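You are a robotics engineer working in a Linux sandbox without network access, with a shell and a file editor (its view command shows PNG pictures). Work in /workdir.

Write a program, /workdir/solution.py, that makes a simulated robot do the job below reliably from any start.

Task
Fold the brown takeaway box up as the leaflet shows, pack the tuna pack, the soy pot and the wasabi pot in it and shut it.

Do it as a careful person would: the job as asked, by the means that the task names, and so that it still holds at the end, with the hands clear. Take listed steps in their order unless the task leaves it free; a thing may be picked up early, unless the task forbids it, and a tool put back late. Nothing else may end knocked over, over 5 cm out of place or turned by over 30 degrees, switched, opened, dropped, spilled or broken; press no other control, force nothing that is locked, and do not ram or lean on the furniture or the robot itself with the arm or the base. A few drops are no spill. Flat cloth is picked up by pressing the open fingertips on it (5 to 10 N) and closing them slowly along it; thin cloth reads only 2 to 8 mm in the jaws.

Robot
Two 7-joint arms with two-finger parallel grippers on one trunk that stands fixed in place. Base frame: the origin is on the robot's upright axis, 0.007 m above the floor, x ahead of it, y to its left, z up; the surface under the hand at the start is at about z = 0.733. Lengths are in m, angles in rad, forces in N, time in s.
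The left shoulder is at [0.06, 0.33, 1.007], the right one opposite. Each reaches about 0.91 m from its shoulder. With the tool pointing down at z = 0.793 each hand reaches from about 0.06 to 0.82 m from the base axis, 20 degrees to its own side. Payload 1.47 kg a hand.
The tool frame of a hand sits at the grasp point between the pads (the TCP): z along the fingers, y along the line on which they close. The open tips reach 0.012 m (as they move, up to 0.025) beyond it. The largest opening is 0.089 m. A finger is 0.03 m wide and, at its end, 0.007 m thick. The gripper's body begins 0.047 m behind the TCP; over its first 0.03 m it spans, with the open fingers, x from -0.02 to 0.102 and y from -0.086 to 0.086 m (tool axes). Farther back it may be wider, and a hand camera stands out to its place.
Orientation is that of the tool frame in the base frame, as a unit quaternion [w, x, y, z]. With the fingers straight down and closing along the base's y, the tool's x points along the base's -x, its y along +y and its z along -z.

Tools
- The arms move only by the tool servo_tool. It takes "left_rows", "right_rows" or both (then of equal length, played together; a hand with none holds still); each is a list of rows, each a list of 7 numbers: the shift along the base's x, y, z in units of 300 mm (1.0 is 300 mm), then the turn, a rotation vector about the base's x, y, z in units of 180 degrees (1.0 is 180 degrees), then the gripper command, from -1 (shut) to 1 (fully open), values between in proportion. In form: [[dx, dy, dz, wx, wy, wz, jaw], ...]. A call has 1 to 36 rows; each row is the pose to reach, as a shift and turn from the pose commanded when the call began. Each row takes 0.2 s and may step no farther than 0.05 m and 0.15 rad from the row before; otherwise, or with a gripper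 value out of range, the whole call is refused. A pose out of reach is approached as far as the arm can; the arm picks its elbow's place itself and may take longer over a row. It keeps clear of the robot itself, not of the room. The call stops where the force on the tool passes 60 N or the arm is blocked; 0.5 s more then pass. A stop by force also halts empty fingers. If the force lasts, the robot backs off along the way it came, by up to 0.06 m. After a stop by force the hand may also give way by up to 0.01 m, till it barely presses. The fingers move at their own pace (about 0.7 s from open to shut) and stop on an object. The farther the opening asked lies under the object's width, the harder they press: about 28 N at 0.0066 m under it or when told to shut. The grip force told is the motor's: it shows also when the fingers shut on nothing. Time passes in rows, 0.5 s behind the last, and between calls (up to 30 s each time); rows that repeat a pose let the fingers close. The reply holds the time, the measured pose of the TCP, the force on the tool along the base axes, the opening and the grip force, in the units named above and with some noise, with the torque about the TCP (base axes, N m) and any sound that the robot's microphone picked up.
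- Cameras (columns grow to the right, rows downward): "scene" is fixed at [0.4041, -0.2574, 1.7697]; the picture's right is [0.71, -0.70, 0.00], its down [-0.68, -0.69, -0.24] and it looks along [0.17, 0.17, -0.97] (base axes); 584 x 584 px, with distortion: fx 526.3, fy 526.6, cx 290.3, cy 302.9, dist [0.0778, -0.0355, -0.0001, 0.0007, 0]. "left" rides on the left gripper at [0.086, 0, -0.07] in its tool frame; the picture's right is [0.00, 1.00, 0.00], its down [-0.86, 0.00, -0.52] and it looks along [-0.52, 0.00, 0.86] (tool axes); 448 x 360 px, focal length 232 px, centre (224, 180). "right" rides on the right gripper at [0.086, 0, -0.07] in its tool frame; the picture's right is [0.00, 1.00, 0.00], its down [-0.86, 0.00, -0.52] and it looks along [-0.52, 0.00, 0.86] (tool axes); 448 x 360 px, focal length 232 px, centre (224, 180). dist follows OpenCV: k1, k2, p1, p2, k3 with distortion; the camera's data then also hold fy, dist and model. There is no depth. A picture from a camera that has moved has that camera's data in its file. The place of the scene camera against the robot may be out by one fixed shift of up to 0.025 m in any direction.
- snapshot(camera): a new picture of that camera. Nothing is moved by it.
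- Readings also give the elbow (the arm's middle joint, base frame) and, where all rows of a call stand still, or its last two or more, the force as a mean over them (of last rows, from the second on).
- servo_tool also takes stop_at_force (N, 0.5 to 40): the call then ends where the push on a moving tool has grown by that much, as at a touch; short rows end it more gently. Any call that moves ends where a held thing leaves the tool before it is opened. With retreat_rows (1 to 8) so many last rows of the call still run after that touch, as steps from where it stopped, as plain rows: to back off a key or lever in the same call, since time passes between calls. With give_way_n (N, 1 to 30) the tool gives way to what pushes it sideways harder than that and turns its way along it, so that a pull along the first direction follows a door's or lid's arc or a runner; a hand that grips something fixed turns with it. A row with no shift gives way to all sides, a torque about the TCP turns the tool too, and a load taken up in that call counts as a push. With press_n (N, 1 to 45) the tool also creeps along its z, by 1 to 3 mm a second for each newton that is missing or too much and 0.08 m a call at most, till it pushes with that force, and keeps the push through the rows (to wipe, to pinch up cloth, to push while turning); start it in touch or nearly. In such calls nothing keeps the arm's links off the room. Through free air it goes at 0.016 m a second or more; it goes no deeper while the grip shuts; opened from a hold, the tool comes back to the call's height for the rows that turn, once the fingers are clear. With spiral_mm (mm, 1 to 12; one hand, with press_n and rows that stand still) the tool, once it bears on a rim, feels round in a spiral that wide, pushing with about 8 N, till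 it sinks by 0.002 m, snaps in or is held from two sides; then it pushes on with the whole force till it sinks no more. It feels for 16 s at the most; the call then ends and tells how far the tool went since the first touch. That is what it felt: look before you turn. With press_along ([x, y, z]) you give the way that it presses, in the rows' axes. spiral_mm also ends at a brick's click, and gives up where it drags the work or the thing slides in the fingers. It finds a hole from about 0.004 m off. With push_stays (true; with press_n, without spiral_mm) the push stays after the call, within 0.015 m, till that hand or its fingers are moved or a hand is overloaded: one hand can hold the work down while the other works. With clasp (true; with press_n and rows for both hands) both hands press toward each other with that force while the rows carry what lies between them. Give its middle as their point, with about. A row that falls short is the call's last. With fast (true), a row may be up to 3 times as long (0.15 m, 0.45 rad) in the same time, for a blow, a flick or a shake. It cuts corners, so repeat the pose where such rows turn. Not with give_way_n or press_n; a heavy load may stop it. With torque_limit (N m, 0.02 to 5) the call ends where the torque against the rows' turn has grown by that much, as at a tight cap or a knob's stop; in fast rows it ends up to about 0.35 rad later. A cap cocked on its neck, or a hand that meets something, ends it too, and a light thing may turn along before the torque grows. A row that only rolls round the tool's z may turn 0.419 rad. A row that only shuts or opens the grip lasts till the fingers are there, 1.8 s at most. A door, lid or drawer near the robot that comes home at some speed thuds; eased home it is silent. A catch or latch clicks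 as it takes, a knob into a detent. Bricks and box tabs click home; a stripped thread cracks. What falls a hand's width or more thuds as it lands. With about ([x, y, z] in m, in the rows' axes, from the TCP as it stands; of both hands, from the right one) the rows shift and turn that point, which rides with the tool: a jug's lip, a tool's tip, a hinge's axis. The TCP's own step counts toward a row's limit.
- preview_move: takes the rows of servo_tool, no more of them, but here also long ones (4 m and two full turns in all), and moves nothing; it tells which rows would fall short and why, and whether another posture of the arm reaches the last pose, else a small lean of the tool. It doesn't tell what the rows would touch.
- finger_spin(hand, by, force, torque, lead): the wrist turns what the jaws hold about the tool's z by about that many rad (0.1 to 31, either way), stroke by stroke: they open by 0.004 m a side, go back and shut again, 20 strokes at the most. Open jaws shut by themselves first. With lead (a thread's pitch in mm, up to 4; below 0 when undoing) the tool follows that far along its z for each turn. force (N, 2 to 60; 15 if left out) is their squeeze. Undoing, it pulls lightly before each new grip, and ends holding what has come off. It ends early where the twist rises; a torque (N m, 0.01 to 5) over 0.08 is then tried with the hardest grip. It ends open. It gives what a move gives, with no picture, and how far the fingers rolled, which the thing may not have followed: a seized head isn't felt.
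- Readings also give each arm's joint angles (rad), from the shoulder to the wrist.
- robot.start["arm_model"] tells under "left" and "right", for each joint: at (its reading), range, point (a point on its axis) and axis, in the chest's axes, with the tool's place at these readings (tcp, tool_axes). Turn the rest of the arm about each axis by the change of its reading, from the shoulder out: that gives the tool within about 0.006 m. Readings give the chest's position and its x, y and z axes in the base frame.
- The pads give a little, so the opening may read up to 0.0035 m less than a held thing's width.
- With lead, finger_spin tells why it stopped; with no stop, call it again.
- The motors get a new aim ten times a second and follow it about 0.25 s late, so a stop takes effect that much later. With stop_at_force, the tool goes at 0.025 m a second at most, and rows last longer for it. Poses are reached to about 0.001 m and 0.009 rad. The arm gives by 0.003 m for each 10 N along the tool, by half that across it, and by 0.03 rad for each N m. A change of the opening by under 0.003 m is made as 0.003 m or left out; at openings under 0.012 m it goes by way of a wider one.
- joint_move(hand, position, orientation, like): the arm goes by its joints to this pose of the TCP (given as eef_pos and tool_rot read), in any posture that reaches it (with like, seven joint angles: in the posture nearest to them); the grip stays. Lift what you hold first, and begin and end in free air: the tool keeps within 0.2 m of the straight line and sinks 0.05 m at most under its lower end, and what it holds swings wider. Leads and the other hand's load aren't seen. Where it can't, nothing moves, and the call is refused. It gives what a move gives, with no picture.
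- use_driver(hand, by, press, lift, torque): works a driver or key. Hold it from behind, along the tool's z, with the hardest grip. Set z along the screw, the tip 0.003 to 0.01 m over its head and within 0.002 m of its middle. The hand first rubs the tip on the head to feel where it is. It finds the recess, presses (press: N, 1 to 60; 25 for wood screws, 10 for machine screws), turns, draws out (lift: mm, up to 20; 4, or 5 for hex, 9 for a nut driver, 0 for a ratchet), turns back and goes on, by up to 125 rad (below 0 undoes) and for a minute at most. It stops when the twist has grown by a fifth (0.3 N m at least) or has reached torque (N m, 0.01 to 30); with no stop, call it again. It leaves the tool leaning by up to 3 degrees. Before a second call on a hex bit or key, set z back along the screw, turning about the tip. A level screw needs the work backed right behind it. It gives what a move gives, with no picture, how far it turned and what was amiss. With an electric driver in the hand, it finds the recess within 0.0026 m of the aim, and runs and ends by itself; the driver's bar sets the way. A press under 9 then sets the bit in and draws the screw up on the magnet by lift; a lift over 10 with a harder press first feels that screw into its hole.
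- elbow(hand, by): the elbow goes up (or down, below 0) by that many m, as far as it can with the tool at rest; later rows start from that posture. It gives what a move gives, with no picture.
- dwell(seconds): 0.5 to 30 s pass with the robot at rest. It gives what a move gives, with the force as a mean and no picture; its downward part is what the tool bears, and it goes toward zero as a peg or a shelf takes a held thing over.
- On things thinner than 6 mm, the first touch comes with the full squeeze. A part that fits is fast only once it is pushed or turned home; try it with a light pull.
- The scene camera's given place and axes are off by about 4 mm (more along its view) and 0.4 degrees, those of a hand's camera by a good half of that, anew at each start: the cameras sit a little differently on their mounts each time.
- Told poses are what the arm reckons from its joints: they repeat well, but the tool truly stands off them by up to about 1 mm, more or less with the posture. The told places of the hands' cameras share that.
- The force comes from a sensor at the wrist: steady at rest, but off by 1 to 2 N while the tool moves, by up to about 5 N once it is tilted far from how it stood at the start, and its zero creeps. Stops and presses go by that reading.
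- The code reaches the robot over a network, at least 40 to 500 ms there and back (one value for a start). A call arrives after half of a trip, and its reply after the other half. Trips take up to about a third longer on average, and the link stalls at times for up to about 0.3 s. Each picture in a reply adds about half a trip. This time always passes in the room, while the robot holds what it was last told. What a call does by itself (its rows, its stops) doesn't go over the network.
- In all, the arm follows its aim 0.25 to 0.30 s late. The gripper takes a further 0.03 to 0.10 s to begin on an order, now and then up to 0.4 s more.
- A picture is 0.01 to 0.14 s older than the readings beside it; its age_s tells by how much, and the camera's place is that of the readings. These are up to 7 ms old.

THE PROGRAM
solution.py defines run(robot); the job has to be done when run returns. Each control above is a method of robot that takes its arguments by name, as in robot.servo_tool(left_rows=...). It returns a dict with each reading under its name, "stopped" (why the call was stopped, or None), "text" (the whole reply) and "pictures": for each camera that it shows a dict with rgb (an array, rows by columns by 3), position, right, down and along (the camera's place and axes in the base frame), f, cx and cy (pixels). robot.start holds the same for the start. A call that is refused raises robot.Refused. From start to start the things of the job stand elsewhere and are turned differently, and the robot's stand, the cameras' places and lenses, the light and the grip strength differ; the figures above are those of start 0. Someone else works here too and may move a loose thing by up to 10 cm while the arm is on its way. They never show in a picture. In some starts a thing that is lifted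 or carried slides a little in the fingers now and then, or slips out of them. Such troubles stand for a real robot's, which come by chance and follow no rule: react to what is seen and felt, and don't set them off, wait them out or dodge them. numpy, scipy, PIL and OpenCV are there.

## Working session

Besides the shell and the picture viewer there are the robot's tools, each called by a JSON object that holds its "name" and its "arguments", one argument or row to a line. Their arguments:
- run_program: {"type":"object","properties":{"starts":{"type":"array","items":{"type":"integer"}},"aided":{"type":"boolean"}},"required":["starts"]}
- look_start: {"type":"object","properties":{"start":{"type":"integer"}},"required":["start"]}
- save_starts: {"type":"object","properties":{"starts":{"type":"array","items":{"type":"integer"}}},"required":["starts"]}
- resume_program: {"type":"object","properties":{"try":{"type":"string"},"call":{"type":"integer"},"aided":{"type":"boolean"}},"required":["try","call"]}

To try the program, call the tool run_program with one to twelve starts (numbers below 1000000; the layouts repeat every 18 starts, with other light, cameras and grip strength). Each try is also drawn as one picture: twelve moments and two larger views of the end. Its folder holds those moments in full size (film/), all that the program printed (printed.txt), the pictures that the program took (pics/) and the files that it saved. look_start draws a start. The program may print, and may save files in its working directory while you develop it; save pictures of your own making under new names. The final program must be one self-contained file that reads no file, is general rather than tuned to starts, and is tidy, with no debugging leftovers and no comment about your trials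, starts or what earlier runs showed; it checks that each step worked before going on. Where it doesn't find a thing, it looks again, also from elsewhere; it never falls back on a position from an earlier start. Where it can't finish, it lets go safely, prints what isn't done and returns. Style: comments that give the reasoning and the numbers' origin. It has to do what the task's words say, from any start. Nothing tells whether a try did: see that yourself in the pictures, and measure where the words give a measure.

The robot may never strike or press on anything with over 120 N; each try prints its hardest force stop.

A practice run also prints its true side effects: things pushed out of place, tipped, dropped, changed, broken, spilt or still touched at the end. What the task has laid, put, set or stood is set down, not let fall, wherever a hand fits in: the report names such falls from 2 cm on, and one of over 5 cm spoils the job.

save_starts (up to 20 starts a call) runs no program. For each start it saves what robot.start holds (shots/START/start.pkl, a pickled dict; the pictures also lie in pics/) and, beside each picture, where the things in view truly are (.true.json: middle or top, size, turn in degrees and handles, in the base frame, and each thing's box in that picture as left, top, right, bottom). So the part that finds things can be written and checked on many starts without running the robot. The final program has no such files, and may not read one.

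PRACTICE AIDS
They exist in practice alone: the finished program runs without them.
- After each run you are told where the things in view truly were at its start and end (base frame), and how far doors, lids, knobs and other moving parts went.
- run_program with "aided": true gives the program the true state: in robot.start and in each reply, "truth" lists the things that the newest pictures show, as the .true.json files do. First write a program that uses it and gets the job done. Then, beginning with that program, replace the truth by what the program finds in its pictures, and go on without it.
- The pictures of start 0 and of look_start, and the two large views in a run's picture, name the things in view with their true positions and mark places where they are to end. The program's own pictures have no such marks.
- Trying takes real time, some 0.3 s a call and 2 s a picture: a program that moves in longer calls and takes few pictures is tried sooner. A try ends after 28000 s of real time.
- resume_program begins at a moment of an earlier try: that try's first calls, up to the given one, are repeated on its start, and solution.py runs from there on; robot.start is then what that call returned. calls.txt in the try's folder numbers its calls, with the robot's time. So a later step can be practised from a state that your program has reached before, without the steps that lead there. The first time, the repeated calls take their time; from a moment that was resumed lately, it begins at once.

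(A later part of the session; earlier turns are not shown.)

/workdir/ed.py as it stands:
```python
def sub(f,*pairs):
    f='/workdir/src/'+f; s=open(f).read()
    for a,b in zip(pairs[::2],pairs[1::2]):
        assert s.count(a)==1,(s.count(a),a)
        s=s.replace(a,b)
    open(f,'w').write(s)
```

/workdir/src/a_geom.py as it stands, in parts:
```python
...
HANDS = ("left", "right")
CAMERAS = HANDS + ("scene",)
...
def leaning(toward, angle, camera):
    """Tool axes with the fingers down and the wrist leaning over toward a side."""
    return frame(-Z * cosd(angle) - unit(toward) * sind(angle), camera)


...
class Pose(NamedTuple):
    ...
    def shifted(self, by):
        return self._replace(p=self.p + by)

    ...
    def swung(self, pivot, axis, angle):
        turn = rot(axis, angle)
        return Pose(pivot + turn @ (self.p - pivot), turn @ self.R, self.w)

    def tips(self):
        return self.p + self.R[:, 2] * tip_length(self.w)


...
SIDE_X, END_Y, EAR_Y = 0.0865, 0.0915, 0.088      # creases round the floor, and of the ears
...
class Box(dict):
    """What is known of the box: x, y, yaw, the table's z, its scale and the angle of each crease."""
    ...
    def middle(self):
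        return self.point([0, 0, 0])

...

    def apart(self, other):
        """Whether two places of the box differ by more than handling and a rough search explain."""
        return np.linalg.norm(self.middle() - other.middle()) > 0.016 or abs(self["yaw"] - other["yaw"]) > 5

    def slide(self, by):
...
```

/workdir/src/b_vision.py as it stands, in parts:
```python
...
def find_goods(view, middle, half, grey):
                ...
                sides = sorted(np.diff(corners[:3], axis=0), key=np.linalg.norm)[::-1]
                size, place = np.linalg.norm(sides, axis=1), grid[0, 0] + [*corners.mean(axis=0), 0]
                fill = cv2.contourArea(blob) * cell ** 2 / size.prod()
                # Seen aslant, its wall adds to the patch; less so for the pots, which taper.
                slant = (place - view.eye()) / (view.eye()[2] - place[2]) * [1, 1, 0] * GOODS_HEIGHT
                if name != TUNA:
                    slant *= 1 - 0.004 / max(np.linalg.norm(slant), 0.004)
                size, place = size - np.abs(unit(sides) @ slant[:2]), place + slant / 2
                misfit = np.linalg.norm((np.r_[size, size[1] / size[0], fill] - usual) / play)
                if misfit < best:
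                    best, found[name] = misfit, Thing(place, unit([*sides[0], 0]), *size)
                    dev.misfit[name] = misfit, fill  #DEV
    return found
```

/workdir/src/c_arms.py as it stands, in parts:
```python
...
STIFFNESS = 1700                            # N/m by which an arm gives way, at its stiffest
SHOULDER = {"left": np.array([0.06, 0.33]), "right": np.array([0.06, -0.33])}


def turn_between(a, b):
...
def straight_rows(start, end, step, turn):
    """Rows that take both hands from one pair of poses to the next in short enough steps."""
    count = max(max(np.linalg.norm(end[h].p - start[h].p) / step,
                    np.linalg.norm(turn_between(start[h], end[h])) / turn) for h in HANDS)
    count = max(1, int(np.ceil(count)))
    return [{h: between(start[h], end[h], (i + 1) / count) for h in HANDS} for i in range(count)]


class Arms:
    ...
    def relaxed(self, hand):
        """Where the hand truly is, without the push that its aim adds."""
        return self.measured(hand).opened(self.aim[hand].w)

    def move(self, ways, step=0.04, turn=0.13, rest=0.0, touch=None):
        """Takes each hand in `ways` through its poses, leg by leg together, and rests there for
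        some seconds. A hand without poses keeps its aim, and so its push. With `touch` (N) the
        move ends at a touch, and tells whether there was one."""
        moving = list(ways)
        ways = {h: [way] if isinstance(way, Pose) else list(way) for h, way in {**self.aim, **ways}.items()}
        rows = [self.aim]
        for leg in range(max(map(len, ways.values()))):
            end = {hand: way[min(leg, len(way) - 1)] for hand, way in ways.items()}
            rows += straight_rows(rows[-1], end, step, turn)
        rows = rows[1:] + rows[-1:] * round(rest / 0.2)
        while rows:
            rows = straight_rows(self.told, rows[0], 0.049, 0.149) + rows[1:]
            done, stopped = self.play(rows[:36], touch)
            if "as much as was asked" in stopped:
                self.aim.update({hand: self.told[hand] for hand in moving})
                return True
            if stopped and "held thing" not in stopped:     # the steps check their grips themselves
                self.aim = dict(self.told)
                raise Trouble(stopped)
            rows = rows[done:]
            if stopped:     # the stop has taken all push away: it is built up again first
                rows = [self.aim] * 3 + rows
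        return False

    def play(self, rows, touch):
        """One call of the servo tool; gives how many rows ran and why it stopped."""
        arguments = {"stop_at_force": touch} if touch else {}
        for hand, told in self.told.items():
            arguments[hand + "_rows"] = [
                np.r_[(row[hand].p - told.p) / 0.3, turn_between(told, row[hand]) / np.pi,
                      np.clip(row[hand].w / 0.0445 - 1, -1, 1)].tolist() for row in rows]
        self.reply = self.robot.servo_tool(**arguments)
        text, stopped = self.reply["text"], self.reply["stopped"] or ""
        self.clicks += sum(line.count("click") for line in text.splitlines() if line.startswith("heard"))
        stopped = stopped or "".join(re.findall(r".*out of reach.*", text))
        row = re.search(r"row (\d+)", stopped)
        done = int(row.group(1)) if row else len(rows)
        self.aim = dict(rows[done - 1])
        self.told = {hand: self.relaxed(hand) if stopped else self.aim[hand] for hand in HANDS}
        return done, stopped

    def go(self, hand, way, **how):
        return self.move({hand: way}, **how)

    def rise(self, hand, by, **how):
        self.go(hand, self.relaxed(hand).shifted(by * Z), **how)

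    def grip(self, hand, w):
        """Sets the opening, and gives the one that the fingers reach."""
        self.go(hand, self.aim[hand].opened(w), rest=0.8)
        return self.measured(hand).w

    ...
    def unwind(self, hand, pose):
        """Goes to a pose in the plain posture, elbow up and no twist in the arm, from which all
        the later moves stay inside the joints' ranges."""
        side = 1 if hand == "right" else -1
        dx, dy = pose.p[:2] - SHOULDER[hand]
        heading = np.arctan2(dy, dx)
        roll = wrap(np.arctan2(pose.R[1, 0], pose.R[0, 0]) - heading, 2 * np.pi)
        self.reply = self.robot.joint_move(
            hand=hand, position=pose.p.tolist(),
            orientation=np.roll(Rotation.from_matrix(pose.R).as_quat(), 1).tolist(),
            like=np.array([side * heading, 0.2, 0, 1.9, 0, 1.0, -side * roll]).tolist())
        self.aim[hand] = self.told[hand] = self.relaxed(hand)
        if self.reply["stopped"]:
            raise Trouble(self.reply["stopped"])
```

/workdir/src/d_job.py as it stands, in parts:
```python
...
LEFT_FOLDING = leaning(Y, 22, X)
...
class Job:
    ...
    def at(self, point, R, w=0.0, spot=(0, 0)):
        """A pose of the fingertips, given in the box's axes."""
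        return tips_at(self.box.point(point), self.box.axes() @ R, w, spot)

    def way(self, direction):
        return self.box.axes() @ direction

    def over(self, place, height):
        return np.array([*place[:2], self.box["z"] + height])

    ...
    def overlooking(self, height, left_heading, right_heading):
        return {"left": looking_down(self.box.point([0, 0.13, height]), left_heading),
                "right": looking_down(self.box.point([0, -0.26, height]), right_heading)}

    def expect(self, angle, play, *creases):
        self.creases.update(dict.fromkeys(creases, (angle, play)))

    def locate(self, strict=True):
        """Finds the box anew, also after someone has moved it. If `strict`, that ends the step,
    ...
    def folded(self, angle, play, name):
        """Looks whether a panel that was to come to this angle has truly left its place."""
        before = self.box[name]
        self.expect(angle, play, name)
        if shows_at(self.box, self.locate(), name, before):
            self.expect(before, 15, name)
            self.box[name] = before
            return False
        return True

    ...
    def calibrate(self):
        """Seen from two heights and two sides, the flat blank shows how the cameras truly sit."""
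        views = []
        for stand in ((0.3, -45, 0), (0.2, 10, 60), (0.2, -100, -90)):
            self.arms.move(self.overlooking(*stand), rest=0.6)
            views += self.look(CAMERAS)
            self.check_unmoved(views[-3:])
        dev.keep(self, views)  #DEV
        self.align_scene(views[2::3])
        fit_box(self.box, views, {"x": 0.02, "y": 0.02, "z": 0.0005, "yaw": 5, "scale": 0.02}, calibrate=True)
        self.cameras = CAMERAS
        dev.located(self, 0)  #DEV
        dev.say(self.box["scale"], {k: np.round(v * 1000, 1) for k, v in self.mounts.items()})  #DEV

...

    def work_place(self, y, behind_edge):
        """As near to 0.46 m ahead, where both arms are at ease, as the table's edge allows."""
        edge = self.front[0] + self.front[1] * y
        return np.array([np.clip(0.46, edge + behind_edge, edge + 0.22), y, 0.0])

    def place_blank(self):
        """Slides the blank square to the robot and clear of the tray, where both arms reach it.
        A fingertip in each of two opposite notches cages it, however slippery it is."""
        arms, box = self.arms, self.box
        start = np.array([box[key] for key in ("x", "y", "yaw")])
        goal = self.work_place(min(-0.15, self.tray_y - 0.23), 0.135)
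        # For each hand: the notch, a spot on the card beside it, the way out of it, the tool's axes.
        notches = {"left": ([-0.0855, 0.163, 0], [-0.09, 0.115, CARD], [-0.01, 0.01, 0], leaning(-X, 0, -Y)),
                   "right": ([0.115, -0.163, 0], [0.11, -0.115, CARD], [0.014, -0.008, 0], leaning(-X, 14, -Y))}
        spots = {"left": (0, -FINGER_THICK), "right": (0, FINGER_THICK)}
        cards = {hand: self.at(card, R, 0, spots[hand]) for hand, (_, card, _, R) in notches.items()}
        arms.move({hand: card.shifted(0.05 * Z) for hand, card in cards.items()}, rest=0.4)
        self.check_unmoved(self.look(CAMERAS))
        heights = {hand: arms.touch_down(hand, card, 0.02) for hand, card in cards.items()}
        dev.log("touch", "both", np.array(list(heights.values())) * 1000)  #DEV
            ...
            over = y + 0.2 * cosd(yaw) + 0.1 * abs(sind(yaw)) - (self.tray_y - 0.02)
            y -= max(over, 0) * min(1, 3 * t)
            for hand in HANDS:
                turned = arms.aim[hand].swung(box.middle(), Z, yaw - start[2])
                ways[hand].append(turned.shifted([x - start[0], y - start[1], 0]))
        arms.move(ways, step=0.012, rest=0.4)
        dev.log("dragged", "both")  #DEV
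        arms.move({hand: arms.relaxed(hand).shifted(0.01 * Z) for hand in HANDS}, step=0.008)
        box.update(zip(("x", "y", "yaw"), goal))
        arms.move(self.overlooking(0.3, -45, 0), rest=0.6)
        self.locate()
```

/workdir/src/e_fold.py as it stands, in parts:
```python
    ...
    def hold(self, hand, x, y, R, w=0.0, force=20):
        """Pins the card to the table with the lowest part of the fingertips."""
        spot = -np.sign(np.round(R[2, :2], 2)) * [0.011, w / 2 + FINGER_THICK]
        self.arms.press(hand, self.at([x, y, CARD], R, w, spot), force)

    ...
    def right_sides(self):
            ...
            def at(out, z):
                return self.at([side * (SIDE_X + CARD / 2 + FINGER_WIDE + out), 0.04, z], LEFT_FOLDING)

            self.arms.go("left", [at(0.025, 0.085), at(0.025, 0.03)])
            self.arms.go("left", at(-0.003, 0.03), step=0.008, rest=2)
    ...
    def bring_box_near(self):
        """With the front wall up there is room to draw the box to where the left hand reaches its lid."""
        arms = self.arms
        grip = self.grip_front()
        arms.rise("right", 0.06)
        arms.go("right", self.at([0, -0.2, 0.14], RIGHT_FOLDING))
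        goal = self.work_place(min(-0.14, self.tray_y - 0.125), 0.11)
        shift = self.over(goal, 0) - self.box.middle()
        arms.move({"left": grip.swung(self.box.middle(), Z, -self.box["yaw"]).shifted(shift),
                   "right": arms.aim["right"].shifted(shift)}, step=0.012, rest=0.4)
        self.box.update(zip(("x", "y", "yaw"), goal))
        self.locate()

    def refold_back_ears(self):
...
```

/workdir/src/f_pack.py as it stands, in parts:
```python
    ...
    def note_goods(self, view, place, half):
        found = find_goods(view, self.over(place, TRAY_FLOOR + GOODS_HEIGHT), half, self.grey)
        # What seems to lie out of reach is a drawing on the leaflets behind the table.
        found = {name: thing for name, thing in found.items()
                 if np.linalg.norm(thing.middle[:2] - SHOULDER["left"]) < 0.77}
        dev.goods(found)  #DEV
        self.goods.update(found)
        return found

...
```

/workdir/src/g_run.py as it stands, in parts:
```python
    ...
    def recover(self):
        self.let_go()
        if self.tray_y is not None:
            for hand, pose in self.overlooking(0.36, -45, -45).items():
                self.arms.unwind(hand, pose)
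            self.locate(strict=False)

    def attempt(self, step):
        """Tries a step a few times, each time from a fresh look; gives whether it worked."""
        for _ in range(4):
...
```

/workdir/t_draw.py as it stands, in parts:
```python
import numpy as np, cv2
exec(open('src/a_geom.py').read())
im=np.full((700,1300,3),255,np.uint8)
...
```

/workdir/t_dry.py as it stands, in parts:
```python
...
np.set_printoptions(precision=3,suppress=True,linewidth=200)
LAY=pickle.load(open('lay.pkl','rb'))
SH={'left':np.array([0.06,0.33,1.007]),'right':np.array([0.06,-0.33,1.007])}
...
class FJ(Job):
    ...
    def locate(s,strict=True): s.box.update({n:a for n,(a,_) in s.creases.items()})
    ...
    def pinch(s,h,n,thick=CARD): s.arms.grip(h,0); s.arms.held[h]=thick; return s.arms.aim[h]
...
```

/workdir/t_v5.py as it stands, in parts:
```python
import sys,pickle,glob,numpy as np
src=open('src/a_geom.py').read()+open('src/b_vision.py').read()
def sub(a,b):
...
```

View /workdir/v/m.png

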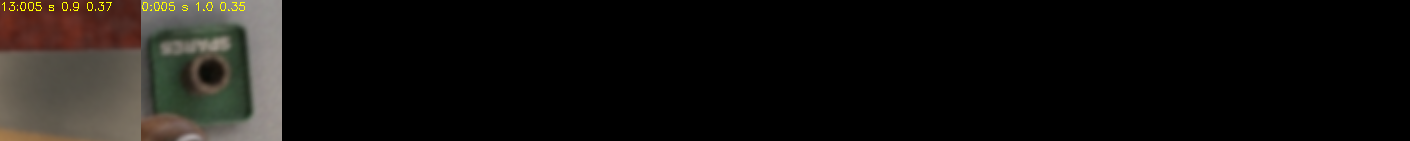

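```bash
cd /workdir && python3 - <<'E'
from ed import sub
sub('b_vision.py','''                misfit = np.linalg.norm((np.r_[size, size[1] / size[0], fill] - usual) / play)
''','''                misfit = np.hypot(np.linalg.norm((np.r_[size, size[1] / size[0], fill] - usual) / play),
                                  np.linalg.norm(place - middle) / (2 * half))
''')
sub('c_arms.py','''SHOULDER = {"left": np.array([0.06, 0.33]), "right": np.array([0.06, -0.33])}

''','''SHOULDER = {"left": np.array([0.06, 0.33, 1.007]), "right": np.array([0.06, -0.33, 1.007])}


def within_reach(hand, pose):
    """Leans a hand about its fingertips toward its shoulder, as far as it takes to get there.
    By the arm's model the wrist lies 0.247 behind the TCP and 0.076 aside, and at most 0.649 from
    the shoulder; the last 0.012 of that are left unused, for a straight arm moves badly."""
    axis = np.cross(pose.R[:, 2], pose.p - SHOULDER[hand])
    for angle in np.arange(0, 25, 0.25):
        leant = pose.swung(pose.tips(), axis, angle)
        x, y, z = (leant.p - SHOULDER[hand]) @ leant.R
        if np.hypot(z - 0.247, np.hypot(x, y) - 0.076) < 0.637:
            break
    return leant

''','''            rows += straight_rows(rows[-1], end, step, turn)
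        rows = rows[1:] + rows[-1:] * round(rest / 0.2)
''','''            rows += straight_rows(rows[-1], end, step, turn)
        rows = [{hand: within_reach(hand, row[hand]) for hand in HANDS} for row in rows[1:]]
        rows += rows[-1:] * round(rest / 0.2)
''','''        stopped = stopped or "".join(re.findall(r".*out of reach.*", text))
        row = re.search(r"row (\\d+)", stopped)
''','''        short = "".join(re.findall(r".*out of reach.*", text))
        row = re.search(r"row (\\d+)", stopped + short)
''','''        self.told = {hand: self.relaxed(hand) if stopped else self.aim[hand] for hand in HANDS}
        return done, stopped
''','''        self.told = {hand: self.relaxed(hand) if stopped or hand + " hand" in short else self.aim[hand]
                     for hand in HANDS}
        return done, stopped + short
''','''        side = 1 if hand == "right" else -1
        dx, dy = pose.p[:2] - SHOULDER[hand]
''','''        pose, side = within_reach(hand, pose), 1 if hand == "right" else -1
        dx, dy, _ = pose.p - SHOULDER[hand]
''')
sub('f_pack.py','np.linalg.norm(thing.middle[:2] - SHOULDER["left"]) < 0.77','np.linalg.norm(thing.middle - SHOULDER["left"]) < 0.81')
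E
cat >> t_dry.py <<'E'
E
python3 - <<'E'
import re
s=open('/workdir/t_dry.py').read()
s=s.replace("LAY=pickle","WR=within_reach\nif __name__=='__main__': within_reach=lambda h,p:p\nLAY=pickle",1)
open('/workdir/t_dry.py','w').write(s)
E
python3 t_dry.py 0.637 8 17; grep -h "out of reach" runs/*/log.txt runs/*/printed.txt | sed 's/[0-9.]\+/N/g' | cut -c1-200 | sort | uniq -c | sort -rn | head
```

```text
8 [ 0.539 -0.245  0.   ] [ 0.528 -0.14   0.   ] min 0.187
     fold_far_side r bend:16=-4
     fold_front_ears l fold_ear:9=-10
     right_sides l :8=+26 :9=+17 :10=+14
     goods_ l put:7=-5 put:10=-8 put:12=+1
17 [ 0.508 -0.229  0.   ] [ 0.504 -0.14   0.   ] min 0.161
     place_blank l :11=-6 :13=-8 :21=+8 :32=+2
     right_sides l :8=-9
     25    ! N ['left hand out of reach, approached as far as the arm can: row N (row N: the arm is stretched; short by N m and N rad)']
     12 Trouble: left hand out of reach, approached as far as the arm can: row N (row N: the arm is stretched; short by N m and N rad)
     12 Trouble in standing back: left hand out of reach, approached as far as the arm can: row N (row N: the arm is stretched; short by N m and N rad)
     10    ! N ['right hand out of reach, approached as far as the arm can: row N (row N: joint N, N at its end (N is at the shoulder); short by N m and N rad)']
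      9    ! N ['right hand out of reach, approached as far as the arm can: row N (row N: the arm is stretched; short by N m and N rad)']
      4 Trouble: right hand out of reach, approached as far as the arm can: row N (row N: the arm is stretched; short by N m and N rad)
      4 Trouble in standing back: right hand out of reach, approached as far as the arm can: row N (row N: the arm is stretched; short by N m and N rad)
      4    ! N ['left hand out of reach, approached as far as the arm can: row N (row N: joint N at its end (N is at the shoulder); short by N m and N rad)']
      3 N TROUBLE left hand out of reach, approached as far as the arm can: row N (row N: the arm is stretched; short by N m and N rad) L e(N,N,N) F(-N,N,N) wN R e(N,N,N) F(N,-N,N) wN box(N,-N,-N,-N) 
      2 N TROUBLE right hand out of reach, approached as far as the arm can: row N (row N: the arm is stretched; short by N m and N rad) L e(N,N,N) F(-N,N,N) wN R e(N,N,N) F(N,-N,-N) wN box(N,-N,N,-N) 
```

```bash
cd /workdir && python3 - <<'E'
from ed import sub
sub('c_arms.py','''            end = {hand: way[min(leg, len(way) - 1)] for hand, way in ways.items()}
            rows += straight_rows(rows[-1], end, step, turn)
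        rows = [{hand: within_reach(hand, row[hand]) for hand in HANDS} for row in rows[1:]]
        rows += rows[-1:] * round(rest / 0.2)
''','''            end = {hand: within_reach(hand, way[min(leg, len(way) - 1)]) for hand, way in ways.items()}
            rows += straight_rows(rows[-1], end, step, turn)
        rows = rows[1:] + rows[-1:] * round(rest / 0.2)
''')
sub('d_job.py','''    def work_place(self, y, behind_edge):
        """As near to 0.46 m ahead, where both arms are at ease, as the table's edge allows."""
        edge = self.front[0] + self.front[1] * y
        return np.array([np.clip(0.46, edge + behind_edge, edge + 0.22), y, 0.0])
''','''    def work_place(self):
        """The box as it should stand: square to the robot, and as near to (0.46, -0.145), where
        both arms are at ease, as the tray, the table's edge and the leaflets behind allow."""
        to_tray, to_edge = (0.125, 0.105) if self.box["front"] > 80 else (0.23, 0.135)
        y = min(-0.145, self.tray_y - to_tray)
        edge = self.front[0] + self.front[1] * y
        return Box(self.box, x=np.clip(0.46, edge + to_edge, edge + 0.22), y=y, yaw=0.0)
''','''        start = np.array([box[key] for key in ("x", "y", "yaw")])
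        goal = self.work_place(min(-0.15, self.tray_y - 0.23), 0.135)
''','''        start, goal = (np.array([b["x"], b["y"], b["yaw"]]) for b in (box, self.work_place()))
''','''        box.update(zip(("x", "y", "yaw"), goal))
        arms.move(self.overlooking(0.3, -45, 0), rest=0.6)
        self.locate()

''','''        box.update(self.work_place())
        arms.move(self.overlooking(0.3, -45, 0), rest=0.6)
        self.locate()

    def draw_box(self, grip):
        """The left hand, which has the box by a wall, slides it to the work place."""
        goal = self.work_place()
        shift = goal.middle() - self.box.middle()
        self.arms.move({"left": grip.swung(self.box.middle(), Z, -self.box["yaw"]).shifted(shift),
                        "right": self.arms.aim["right"].shifted(shift)}, step=0.012, rest=0.4)
        self.box.update(goal)

    def fetch_box(self):
        """Brings back an open box that has strayed from the work place, if it offers a hold."""
        if self.box["near side"] < 8:
            self.place_blank()
        elif self.box["near side"] > 60 and self.box["lid"] < 45:
            down, up = (self.at([-SIDE_X, 0.02, z], leaning(Y, 20, -Y), 0.04) for z in (0.03, 0.12))
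            self.arms.go("left", [up, up, down], step=0.02)
            self.draw_box(self.pinch("left", "near side"))
            self.arms.grip("left", 0.04)
            self.arms.rise("left", 0.1)
            self.locate()

''')
sub('e_fold.py','''        goal = self.work_place(min(-0.14, self.tray_y - 0.125), 0.11)
        shift = self.over(goal, 0) - self.box.middle()
        arms.move({"left": grip.swung(self.box.middle(), Z, -self.box["yaw"]).shifted(shift),
                   "right": arms.aim["right"].shifted(shift)}, step=0.012, rest=0.4)
        self.box.update(zip(("x", "y", "yaw"), goal))
        self.locate()
''','''        self.draw_box(grip)
        self.locate()
''','''0.04, z], LEFT_FOLDING)

''','''0.04, z], leaning(Y, 30, X))

''')
sub('d_job.py','''        self.creases.update(dict.fromkeys(creases, (angle, play)))
''','''        self.creases.update(dict.fromkeys(creases, (angle, play)))
        self.box.update(dict.fromkeys(creases, angle))
''','''            self.expect(before, 15, name)
            self.box[name] = before
''','''            self.expect(before, 15, name)
''')
sub('g_run.py','''            self.locate(strict=False)
''','''            self.locate(strict=False)
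            if self.box.apart(self.work_place(), 2) and self.cameras == CAMERAS:
                self.fetch_box()
''')
sub('a_geom.py','''    def apart(self, other):
        """Whether two places of the box differ by more than handling and a rough search explain."""
        return np.linalg.norm(self.middle() - other.middle()) > 0.016 or abs(self["yaw"] - other["yaw"]) > 5
''','''    def apart(self, other, times=1):
        """Whether two places of the box differ by more than handling and a rough search explain."""
        return max(np.linalg.norm(self.middle() - other.middle()) / 0.016,
                   abs(self["yaw"] - other["yaw"]) / 5) > times
''')
sub('d_job.py','''        views = []
        for stand''','''        if self.box.apart(self.work_place(), 2):
            self.place_blank()
        views = []
        for stand''')
E
python3 t_dry.py 0.637 8 17; ./mk end
```

```text
8 [ 0.539 -0.245  0.   ] [ 0.522 -0.145  0.   ] min 0.187
     fold_far_side r bend:16=-4
     fold_front_ears l fold_ear:9=-10
     right_sides l :8=+6 :9=-1 :10=-6
     goods_ l put:7=-5 put:10=-8 put:12=-0
17 [ 0.508 -0.229  0.   ] [ 0.498 -0.145  0.   ] min 0.161
     place_blank l :10=-6 :12=-8 :20=+8 :31=+2
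```

{"name": "run_program", "arguments": {
  "starts": [1,2,4,6,8,9,10,11,12,13,14,17],
  "aided": true
}}

```text
start 1: the program ran to its end; ended at 817 s after 377 calls; force stops 0; side effects: none; picture: runs/063_start1/film.png
truly, at the start (base frame, m): brown takeaway box middle [0.523, -0.13, 0.746], turned 177.0 degrees; tuna pack middle [0.501, 0.191, 0.758], turned 39.0 degrees; brown takeaway box inside top [0.523, -0.132, 0.747], turned 177.0 degrees; soy pot middle [0.457, 0.244, 0.759], turned 39.0 degrees; wasabi pot middle [0.412, 0.3, 0.759], turned 39.0 degrees; grinder nut middle [0.415, 0.442, 0.911], turned -87.0 degrees; grinder head middle [0.415, 0.442, 0.88], turned -87.0 degrees; brown takeaway box right side middle [0.411, -0.125, 0.746], turned to 0.0 degrees (shut 90.0, open 0.0); grinder barrel middle [0.415, 0.442, 0.816], turned -87.0 degrees; brown takeaway box right back ear middle [0.406, -0.241, 0.746], turned to 0.1 degrees (shut 90.0, open 0.0); brown takeaway box back wall middle [0.518, -0.247, 0.746], turned to 0.0 degrees (shut 90.0, open 0.0); brown takeaway box right front ear middle [0.417, -0.007, 0.746], turned to -0.0 degrees (shut 90.0, open 0.0); order tray middle [0.457, 0.244, 0.748], turned 39.0 degrees; brown takeaway box front wall middle [0.529, -0.013, 0.746], turned to 0.1 degrees (shut 90.0, open 0.0); grinder foot middle [0.415, 0.442, 0.828], turned -87.0 degrees; brown takeaway box wall top middle [0.531, 0.016, 0.746], turned to 0.0 degrees (shut 90.0, open 0.0)
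truly, at the end (base frame, m): brown takeaway box middle [0.442, -0.144, 0.746], turned -180.0 degrees; brown takeaway box inside top [0.442, -0.146, 0.747], turned -180.0 degrees; brown takeaway box wall top middle [0.441, -0.056, 0.797], turned to 94.8 degrees (shut 90.0, open 0.0); brown takeaway box front wall middle [0.441, -0.052, 0.772], turned to 89.5 degrees (shut 90.0, open 0.0); brown takeaway box inner wall middle [0.441, -0.059, 0.771], turned to 84.3 degrees (shut 90.0, open 0.0); brown takeaway box back wall middle [0.442, -0.236, 0.772], turned to 90.5 degrees (shut 90.0, open 0.0); brown takeaway box left back ear middle [0.5, -0.23, 0.772], turned to 93.8 degrees (shut 90.0, open 0.0); order tray middle [0.457, 0.244, 0.748], turned 39.0 degrees; brown takeaway box lid middle [0.442, -0.149, 0.796], turned to 90.4 degrees (shut 90.0, open 0.0); brown takeaway box left lid wing middle [0.522, -0.145, 0.776], turned to 95.7 degrees (shut 90.0, open 0.0); brown takeaway box right lid wing middle [0.359, -0.146, 0.776], turned to 87.9 degrees (shut 90.0, open 0.0); brown takeaway box left side middle [0.528, -0.144, 0.772], turned to 89.8 degrees (shut 90.0, open 0.0); brown takeaway box right side middle [0.355, -0.145, 0.772], turned to 89.8 degrees (shut 90.0, open 0.0); box leaflet middle [0.802, 0.043, 0.877], turned -87.0 degrees; grinder head middle [0.415, 0.442, 0.88], turned -87.0 degrees; grinder barrel middle [0.415, 0.442, 0.816], turned -87.0 degrees
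truly, parts that move: brown takeaway box right side turns from 90 (shut) to 0 (open) degrees: 0 at the start, 0 to 155.6 on the way, 89.8 at the end; brown takeaway box right back ear turns from 90 (shut) to 0 (open) degrees: 0.1 at the start, -61.1 to 158.3 on the way, 92.2 at the end; brown takeaway box back wall turns from 90 (shut) to 0 (open) degrees: 0 at the start, -2.2 to 90.6 on the way, 90.5 at the end; brown takeaway box right front ear turns from 90 (shut) to 0 (open) degrees: -0 at the start, -61.2 to 138.6 on the way, 89.6 at the end; brown takeaway box front wall turns from 90 (shut) to 0 (open) degrees: 0.1 at the start, -0 to 91.4 on the way, 89.5 at the end; brown takeaway box wall top turns from 90 (shut) to 0 (open) degrees: 0 at the start, 0 to 96.9 on the way, 94.8 at the end; brown takeaway box left side turns from 90 (shut) to 0 (open) degrees: 0 at the start, 0 to 147.7 on the way, 89.8 at the end; brown takeaway box inner wall turns from 90 (shut) to 0 (open) degrees: 0 at the start, 0 to 107.9 on the way, 84.3 at the end
The box is folded, packed and shut.

start 2: the program ran to its end; ended at 798 s after 383 calls; force stops 0; side effects: none; picture: runs/063_start2/film.png
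truly, at the start (base frame, m): brown takeaway box middle [0.525, -0.243, 0.745], turned 120.0 degrees; tuna pack middle [0.475, 0.22, 0.757], turned -129.0 degrees; brown takeaway box inside top [0.524, -0.244, 0.746], turned 120.0 degrees; soy pot middle [0.532, 0.174, 0.758], turned -129.0 degrees; wasabi pot middle [0.593, 0.126, 0.758], turned -129.0 degrees; order tray middle [0.532, 0.174, 0.747], turned -129.0 degrees; grinder nut middle [0.593, 0.416, 0.906], turned -97.0 degrees; grinder head middle [0.593, 0.416, 0.876], turned -97.0 degrees; brown takeaway box right back ear middle [0.368, -0.204, 0.745], turned to 0.1 degrees (shut 90.0, open 0.0); brown takeaway box right side middle [0.47, -0.146, 0.745], turned to 0.0 degrees (shut 90.0, open 0.0); grinder barrel middle [0.593, 0.416, 0.813], turned -97.0 degrees; brown takeaway box back wall middle [0.423, -0.301, 0.745], turned to 0.0 degrees (shut 90.0, open 0.0); brown takeaway box right lid wing middle [0.273, -0.27, 0.745], turned to 0.0 degrees (shut 90.0, open 0.0); brown takeaway box right front ear middle [0.572, -0.088, 0.745], turned to -0.0 degrees (shut 90.0, open 0.0); grinder foot middle [0.593, 0.416, 0.825], turned -97.0 degrees; brown takeaway box lid middle [0.326, -0.357, 0.745], turned to -0.0 degrees (shut 90.0, open 0.0)
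truly, at the end (base frame, m): brown takeaway box middle [0.455, -0.144, 0.745], turned 179.0 degrees; brown takeaway box wall top middle [0.456, -0.056, 0.796], turned to 94.0 degrees (shut 90.0, open 0.0); brown takeaway box front wall middle [0.456, -0.053, 0.77], turned to 89.5 degrees (shut 90.0, open 0.0); brown takeaway box inner wall middle [0.456, -0.06, 0.77], turned to 85.2 degrees (shut 90.0, open 0.0); brown takeaway box lid flap middle [0.456, -0.066, 0.772], turned to 97.9 degrees (shut 90.0, open 0.0); order tray middle [0.532, 0.174, 0.747], turned -129.0 degrees; brown takeaway box back wall middle [0.454, -0.236, 0.77], turned to 90.5 degrees (shut 90.0, open 0.0); brown takeaway box left back ear middle [0.512, -0.232, 0.77], turned to 92.3 degrees (shut 90.0, open 0.0); brown takeaway box lid middle [0.455, -0.149, 0.794], turned to 90.6 degrees (shut 90.0, open 0.0); brown takeaway box left lid wing middle [0.535, -0.147, 0.774], turned to 94.4 degrees (shut 90.0, open 0.0); brown takeaway box left side middle [0.541, -0.145, 0.77], turned to 89.8 degrees (shut 90.0, open 0.0); brown takeaway box right lid wing middle [0.372, -0.145, 0.774], turned to 88.0 degrees (shut 90.0, open 0.0); brown takeaway box right side middle [0.368, -0.143, 0.77], turned to 90.0 degrees (shut 90.0, open 0.0); grinder head middle [0.593, 0.416, 0.876], turned -97.0 degrees; grinder nut middle [0.593, 0.416, 0.906], turned -97.0 degrees; grinder barrel middle [0.593, 0.416, 0.813], turned -97.0 degrees
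truly, parts that move: brown takeaway box right back ear turns from 90 (shut) to 0 (open) degrees: 0.1 at the start, -59.2 to 157.5 on the way, 91.6 at the end; brown takeaway box right side turns from 90 (shut) to 0 (open) degrees: 0 at the start, 0 to 155.1 on the way, 90 at the end; brown takeaway box back wall turns from 90 (shut) to 0 (open) degrees: 0 at the start, -3.1 to 90.6 on the way, 90.5 at the end; brown takeaway box right lid wing turns from 90 (shut) to 0 (open) degrees: 0 at the start, -0.2 to 106 on the way, 88 at the end; brown takeaway box right front ear turns from 90 (shut) to 0 (open) degrees: -0 at the start, -59.3 to 138.4 on the way, 89.6 at the end; brown takeaway box lid turns from 90 (shut) to 0 (open) degrees: -0 at the start, -1.8 to 90.6 on the way, 90.6 at the end; brown takeaway box front wall turns from 90 (shut) to 0 (open) degrees: 0.1 at the start, -0 to 91.4 on the way, 89.5 at the end; brown takeaway box left side turns from 90 (shut) to 0 (open) degrees: 0 at the start, 0 to 151.3 on the way, 89.8 at the end
The box is folded, packed and shut.

start 4: the program ran to its end; ended at 390 s after 235 calls; force stops 0; side effects: none; picture: runs/063_start4/film.png
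truly, at the start (base frame, m): brown takeaway box middle [0.471, -0.328, 0.741], turned 141.0 degrees; tuna pack middle [0.615, 0.114, 0.754], turned 121.0 degrees; brown takeaway box inside top [0.47, -0.329, 0.742], turned 141.0 degrees; soy pot middle [0.555, 0.078, 0.753], turned 121.0 degrees; wasabi pot middle [0.493, 0.041, 0.753], turned 121.0 degrees; grinder nut middle [0.551, 0.285, 0.902], turned -99.0 degrees; brown takeaway box right side middle [0.384, -0.258, 0.741], turned to -0.0 degrees (shut 90.0, open 0.0); grinder head middle [0.551, 0.285, 0.872], turned -99.0 degrees; brown takeaway box right back ear middle [0.311, -0.349, 0.741], turned to 0.1 degrees (shut 90.0, open 0.0); brown takeaway box right front ear middle [0.458, -0.166, 0.741], turned to 0.0 degrees (shut 90.0, open 0.0); order tray middle [0.555, 0.078, 0.743], turned 121.0 degrees; brown takeaway box back wall middle [0.398, -0.419, 0.741], turned to 0.1 degrees (shut 90.0, open 0.0); brown takeaway box front wall middle [0.545, -0.236, 0.741], turned to 0.1 degrees (shut 90.0, open 0.0); grinder barrel middle [0.551, 0.285, 0.809], turned -99.0 degrees; brown takeaway box wall top middle [0.563, -0.214, 0.741], turned to 0.0 degrees (shut 90.0, open 0.0); brown takeaway box inner wall middle [0.581, -0.192, 0.741], turned to 0.0 degrees (shut 90.0, open 0.0)
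truly, at the end (base frame, m): brown takeaway box middle [0.444, -0.287, 0.741], turned -179.0 degrees; tuna pack middle [0.615, 0.114, 0.754], turned 121.0 degrees; brown takeaway box inside top [0.444, -0.289, 0.742], turned -179.0 degrees; soy pot middle [0.555, 0.078, 0.753], turned 121.0 degrees; wasabi pot middle [0.493, 0.041, 0.753], turned 121.0 degrees; brown takeaway box right front ear middle [0.338, -0.171, 0.759], turned to 0.1 degrees (shut 90.0, open 0.0); brown takeaway box lid middle [0.448, -0.516, 0.741], turned to -1.6 degrees (shut 90.0, open 0.0); brown takeaway box inner wall middle [0.442, -0.112, 0.742], turned to -0.0 degrees (shut 90.0, open 0.0); brown takeaway box wall top middle [0.442, -0.141, 0.741], turned to -0.0 degrees (shut 90.0, open 0.0); brown takeaway box right lid wing middle [0.346, -0.521, 0.742], turned to 1.4 degrees (shut 90.0, open 0.0); brown takeaway box front wall middle [0.442, -0.17, 0.741], turned to 0.7 degrees (shut 90.0, open 0.0); brown takeaway box right back ear middle [0.342, -0.405, 0.759], turned to 0.6 degrees (shut 90.0, open 0.0); brown takeaway box back wall middle [0.446, -0.404, 0.741], turned to 1.3 degrees (shut 90.0, open 0.0); brown takeaway box lid flap middle [0.45, -0.623, 0.741], turned to 0.0 degrees (shut 90.0, open 0.0); brown takeaway box left lid wing middle [0.55, -0.518, 0.741], turned to 0.1 degrees (shut 90.0, open 0.0); brown takeaway box right side middle [0.34, -0.288, 0.759], turned to 45.9 degrees (shut 90.0, open 0.0)
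truly, parts that move: brown takeaway box right side turns from 90 (shut) to 0 (open) degrees: -0 at the start, -0 to 86.9 on the way, 45.9 at the end; brown takeaway box right back ear turns from 90 (shut) to 0 (open) degrees: 0.1 at the start, 0.1 to 0.6 on the way, 0.6 at the end; brown takeaway box right front ear turns from 90 (shut) to 0 (open) degrees: 0 at the start, 0 to 0.3 on the way, 0.1 at the end; brown takeaway box back wall turns from 90 (shut) to 0 (open) degrees: 0.1 at the start, 0 to 16.5 on the way, 1.3 at the end; brown takeaway box front wall turns from 90 (shut) to 0 (open) degrees: 0.1 at the start, -0 to 4 on the way, 0.7 at the end; brown takeaway box wall top turns from 90 (shut) to 0 (open) degrees: 0 at the start, 0 to 0 on the way, -0 at the end; brown takeaway box inner wall turns from 90 (shut) to 0 (open) degrees: 0 at the start, 0 to 0 on the way, -0 at the end; brown takeaway box left side turns from 90 (shut) to 0 (open) degrees: -0 at the start, -0 to 9.9 on the way, 1.2 at the end
Trouble: right hand out of reach, approached as far as the arm can: row 2 (row 2: joint 4 at its end (1 is at the shoulder); short by 0.011 m and 0.0 rad)
Trouble: right hand out of reach, approached as far as the arm can: row 2 (row 2: joint 4 at its end (1 is at the shoulder); short by 0.011 m and 0.0 rad)
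Trouble: right hand out of reach, approached as far as the arm can: row 2 (row 2: joint 4 at its end (1 is at the shoulder); short by 0.011 m and 0.0 rad)
Trouble: right hand out of reach, approached as far as the arm can: row 2 (row 2: joint 4 at its end (1 is at the shoulder); short by 0.009 m and 0.0 rad)
Not done: folding the sides up; folding the ears in; raising and locking the front wall; folding the back wall, the wings and the flap; packing the tuna pack; packing the soy pot; packing the wasabi pot; shutting the lid

start 6: the program ran to its end; ended at 826 s after 408 calls; force stops 0; side effects: none; picture: runs/063_start6/film.png
truly, at the start (base frame, m): brown takeaway box middle [0.517, -0.226, 0.734], turned -176.0 degrees; tuna pack middle [0.454, 0.145, 0.747], turned -59.0 degrees; brown takeaway box inside top [0.517, -0.228, 0.735], turned -176.0 degrees; soy pot middle [0.517, 0.183, 0.747], turned -59.0 degrees; wasabi pot middle [0.583, 0.222, 0.747], turned -59.0 degrees; grinder head middle [0.543, 0.395, 0.866], turned -93.0 degrees; order tray middle [0.517, 0.183, 0.736], turned -59.0 degrees; grinder barrel middle [0.543, 0.395, 0.803], turned -93.0 degrees; grinder foot middle [0.543, 0.395, 0.815], turned -93.0 degrees; brown takeaway box right front ear middle [0.397, -0.117, 0.734], turned to -0.0 degrees (shut 90.0, open 0.0); brown takeaway box front wall middle [0.509, -0.109, 0.734], turned to 0.1 degrees (shut 90.0, open 0.0); brown takeaway box wall top middle [0.507, -0.081, 0.734], turned to 0.0 degrees (shut 90.0, open 0.0); brown takeaway box inner wall middle [0.504, -0.052, 0.734], turned to 0.0 degrees (shut 90.0, open 0.0); brown takeaway box right side middle [0.405, -0.234, 0.734], turned to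 0.0 degrees (shut 90.0, open 0.0); brown takeaway box left front ear middle [0.62, -0.101, 0.734], turned to -0.0 degrees (shut 90.0, open 0.0); brown takeaway box left side middle [0.629, -0.218, 0.734], turned to 0.0 degrees (shut 90.0, open 0.0)
truly, at the end (base frame, m): brown takeaway box middle [0.461, -0.139, 0.734], turned 179.0 degrees; brown takeaway box wall top middle [0.462, -0.051, 0.785], turned to 94.8 degrees (shut 90.0, open 0.0); brown takeaway box front wall middle [0.462, -0.047, 0.76], turned to 89.5 degrees (shut 90.0, open 0.0); brown takeaway box inner wall middle [0.462, -0.054, 0.759], turned to 84.3 degrees (shut 90.0, open 0.0); order tray middle [0.517, 0.183, 0.736], turned -59.0 degrees; brown takeaway box back wall middle [0.46, -0.23, 0.76], turned to 90.5 degrees (shut 90.0, open 0.0); brown takeaway box left back ear middle [0.518, -0.227, 0.759], turned to 92.2 degrees (shut 90.0, open 0.0); brown takeaway box lid middle [0.461, -0.144, 0.784], turned to 90.4 degrees (shut 90.0, open 0.0); brown takeaway box left lid wing middle [0.541, -0.141, 0.764], turned to 95.6 degrees (shut 90.0, open 0.0); brown takeaway box right lid wing middle [0.378, -0.14, 0.764], turned to 87.9 degrees (shut 90.0, open 0.0); brown takeaway box right side middle [0.374, -0.138, 0.76], turned to 89.8 degrees (shut 90.0, open 0.0); brown takeaway box left side middle [0.547, -0.14, 0.76], turned to 89.8 degrees (shut 90.0, open 0.0); grinder head middle [0.543, 0.395, 0.866], turned -93.0 degrees; grinder nut middle [0.543, 0.395, 0.896], turned -93.0 degrees; grinder barrel middle [0.543, 0.395, 0.803], turned -93.0 degrees; box leaflet middle [0.885, -0.043, 0.865], turned -93.0 degrees
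truly, parts that move: brown takeaway box right front ear turns from 90 (shut) to 0 (open) degrees: -0 at the start, -43.5 to 138.9 on the way, 89.6 at the end; brown takeaway box front wall turns from 90 (shut) to 0 (open) degrees: 0.1 at the start, -0.7 to 91.6 on the way, 89.5 at the end; brown takeaway box wall top turns from 90 (shut) to 0 (open) degrees: 0 at the start, 0 to 97.8 on the way, 94.8 at the end; brown takeaway box inner wall turns from 90 (shut) to 0 (open) degrees: 0 at the start, 0 to 109.2 on the way, 84.3 at the end; brown takeaway box right side turns from 90 (shut) to 0 (open) degrees: 0 at the start, 0 to 150.5 on the way, 89.8 at the end; brown takeaway box left front ear turns from 90 (shut) to 0 (open) degrees: -0 at the start, -37.1 to 139.6 on the way, 89.6 at the end; brown takeaway box left side turns from 90 (shut) to 0 (open) degrees: 0 at the start, 0 to 149.3 on the way, 89.8 at the end; brown takeaway box right back ear turns from 90 (shut) to 0 (open) degrees: 0.1 at the start, -43.4 to 157.1 on the way, 91.3 at the end
Trouble: stopped in row 4 (right hand): the arm was blocked (arm near the robot's body); the commanded pose is now the measured one
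The box is folded, packed and shut.

start 8: the program ran to its end; ended at 782 s after 378 calls; force stops 0; side effects: none; picture: runs/063_start8/film.png
truly, at the start (base frame, m): brown takeaway box middle [0.608, -0.201, 0.751], turned -175.0 degrees; tuna pack middle [0.591, 0.202, 0.763], turned -154.0 degrees; brown takeaway box inside top [0.608, -0.203, 0.752], turned -175.0 degrees; soy pot middle [0.622, 0.138, 0.764], turned -154.0 degrees; wasabi pot middle [0.654, 0.071, 0.764], turned -154.0 degrees; brown takeaway box right side middle [0.497, -0.212, 0.751], turned to 0.0 degrees (shut 90.0, open 0.0); brown takeaway box right front ear middle [0.486, -0.095, 0.751], turned to -0.0 degrees (shut 90.0, open 0.0); brown takeaway box right back ear middle [0.508, -0.328, 0.751], turned to 0.1 degrees (shut 90.0, open 0.0); brown takeaway box front wall middle [0.597, -0.084, 0.751], turned to 0.1 degrees (shut 90.0, open 0.0); brown takeaway box wall top middle [0.595, -0.056, 0.751], turned to 0.0 degrees (shut 90.0, open 0.0); brown takeaway box back wall middle [0.619, -0.318, 0.751], turned to 0.0 degrees (shut 90.0, open 0.0); brown takeaway box inner wall middle [0.592, -0.027, 0.751], turned to 0.0 degrees (shut 90.0, open 0.0); order tray middle [0.622, 0.138, 0.753], turned -154.0 degrees; brown takeaway box right lid wing middle [0.529, -0.442, 0.751], turned to 0.0 degrees (shut 90.0, open 0.0); grinder nut middle [0.711, 0.317, 0.902], turned -98.0 degrees; grinder head middle [0.711, 0.317, 0.874], turned -98.0 degrees
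truly, at the end (base frame, m): brown takeaway box middle [0.519, -0.14, 0.751], turned 179.0 degrees; brown takeaway box inside top [0.519, -0.141, 0.752], turned 179.0 degrees; brown takeaway box wall top middle [0.519, -0.051, 0.802], turned to 95.0 degrees (shut 90.0, open 0.0); brown takeaway box front wall middle [0.52, -0.048, 0.777], turned to 89.5 degrees (shut 90.0, open 0.0); brown takeaway box inner wall middle [0.519, -0.055, 0.776], turned to 84.2 degrees (shut 90.0, open 0.0); brown takeaway box lid flap middle [0.519, -0.061, 0.778], turned to 96.7 degrees (shut 90.0, open 0.0); order tray middle [0.622, 0.138, 0.753], turned -154.0 degrees; brown takeaway box back wall middle [0.518, -0.231, 0.776], turned to 90.5 degrees (shut 90.0, open 0.0); brown takeaway box left back ear middle [0.576, -0.226, 0.776], turned to 95.6 degrees (shut 90.0, open 0.0); brown takeaway box lid middle [0.518, -0.144, 0.8], turned to 90.4 degrees (shut 90.0, open 0.0); brown takeaway box left lid wing middle [0.598, -0.142, 0.781], turned to 96.2 degrees (shut 90.0, open 0.0); brown takeaway box right lid wing middle [0.436, -0.14, 0.78], turned to 88.0 degrees (shut 90.0, open 0.0); brown takeaway box left side middle [0.605, -0.141, 0.776], turned to 89.8 degrees (shut 90.0, open 0.0); brown takeaway box right side middle [0.432, -0.139, 0.776], turned to 89.9 degrees (shut 90.0, open 0.0); grinder head middle [0.711, 0.317, 0.874], turned -98.0 degrees; grinder nut middle [0.711, 0.317, 0.902], turned -98.0 degrees
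truly, parts that move: brown takeaway box right side turns from 90 (shut) to 0 (open) degrees: 0 at the start, 0 to 153.1 on the way, 89.9 at the end; brown takeaway box right front ear turns from 90 (shut) to 0 (open) degrees: -0 at the start, -52.9 to 140.2 on the way, 89.6 at the end; brown takeaway box right back ear turns from 90 (shut) to 0 (open) degrees: 0.1 at the start, -52.9 to 157.4 on the way, 92.1 at the end; brown takeaway box front wall turns from 90 (shut) to 0 (open) degrees: 0.1 at the start, -0.1 to 91.3 on the way, 89.5 at the end; brown takeaway box wall top turns from 90 (shut) to 0 (open) degrees: 0 at the start, 0 to 97.6 on the way, 95 at the end; brown takeaway box back wall turns from 90 (shut) to 0 (open) degrees: 0 at the start, 0 to 90.6 on the way, 90.5 at the end; brown takeaway box inner wall turns from 90 (shut) to 0 (open) degrees: 0 at the start, 0 to 99.9 on the way, 84.2 at the end; brown takeaway box right lid wing turns from 90 (shut) to 0 (open) degrees: 0 at the start, -0.4 to 103.3 on the way, 88 at the end
The box is folded, packed and shut.

start 9: the program ran to its end; ended at 1140 s after 460 calls; force stops 0; side effects: none; picture: runs/063_start9/film.png
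truly, at the start (base frame, m): brown takeaway box middle [0.513, -0.206, 0.75], turned 149.0 degrees; tuna pack middle [0.718, 0.115, 0.763], turned 69.0 degrees; brown takeaway box inside top [0.512, -0.208, 0.751], turned 149.0 degrees; soy pot middle [0.654, 0.14, 0.764], turned 69.0 degrees; wasabi pot middle [0.589, 0.166, 0.764], turned 69.0 degrees; grinder nut middle [0.571, 0.386, 0.914], turned -91.0 degrees; grinder head middle [0.571, 0.386, 0.884], turned -91.0 degrees; brown takeaway box right side middle [0.417, -0.148, 0.75], turned to 0.0 degrees (shut 90.0, open 0.0); brown takeaway box right front ear middle [0.477, -0.048, 0.75], turned to -0.0 degrees (shut 90.0, open 0.0); grinder barrel middle [0.571, 0.386, 0.82], turned -91.0 degrees; brown takeaway box right back ear middle [0.356, -0.248, 0.75], turned to 0.1 degrees (shut 90.0, open 0.0); order tray middle [0.654, 0.14, 0.752], turned 69.0 degrees; brown takeaway box front wall middle [0.573, -0.106, 0.75], turned to 0.1 degrees (shut 90.0, open 0.0); brown takeaway box back wall middle [0.452, -0.307, 0.75], turned to 0.0 degrees (shut 90.0, open 0.0); grinder foot middle [0.571, 0.386, 0.832], turned -91.0 degrees; brown takeaway box wall top middle [0.588, -0.081, 0.75], turned to 0.0 degrees (shut 90.0, open 0.0)
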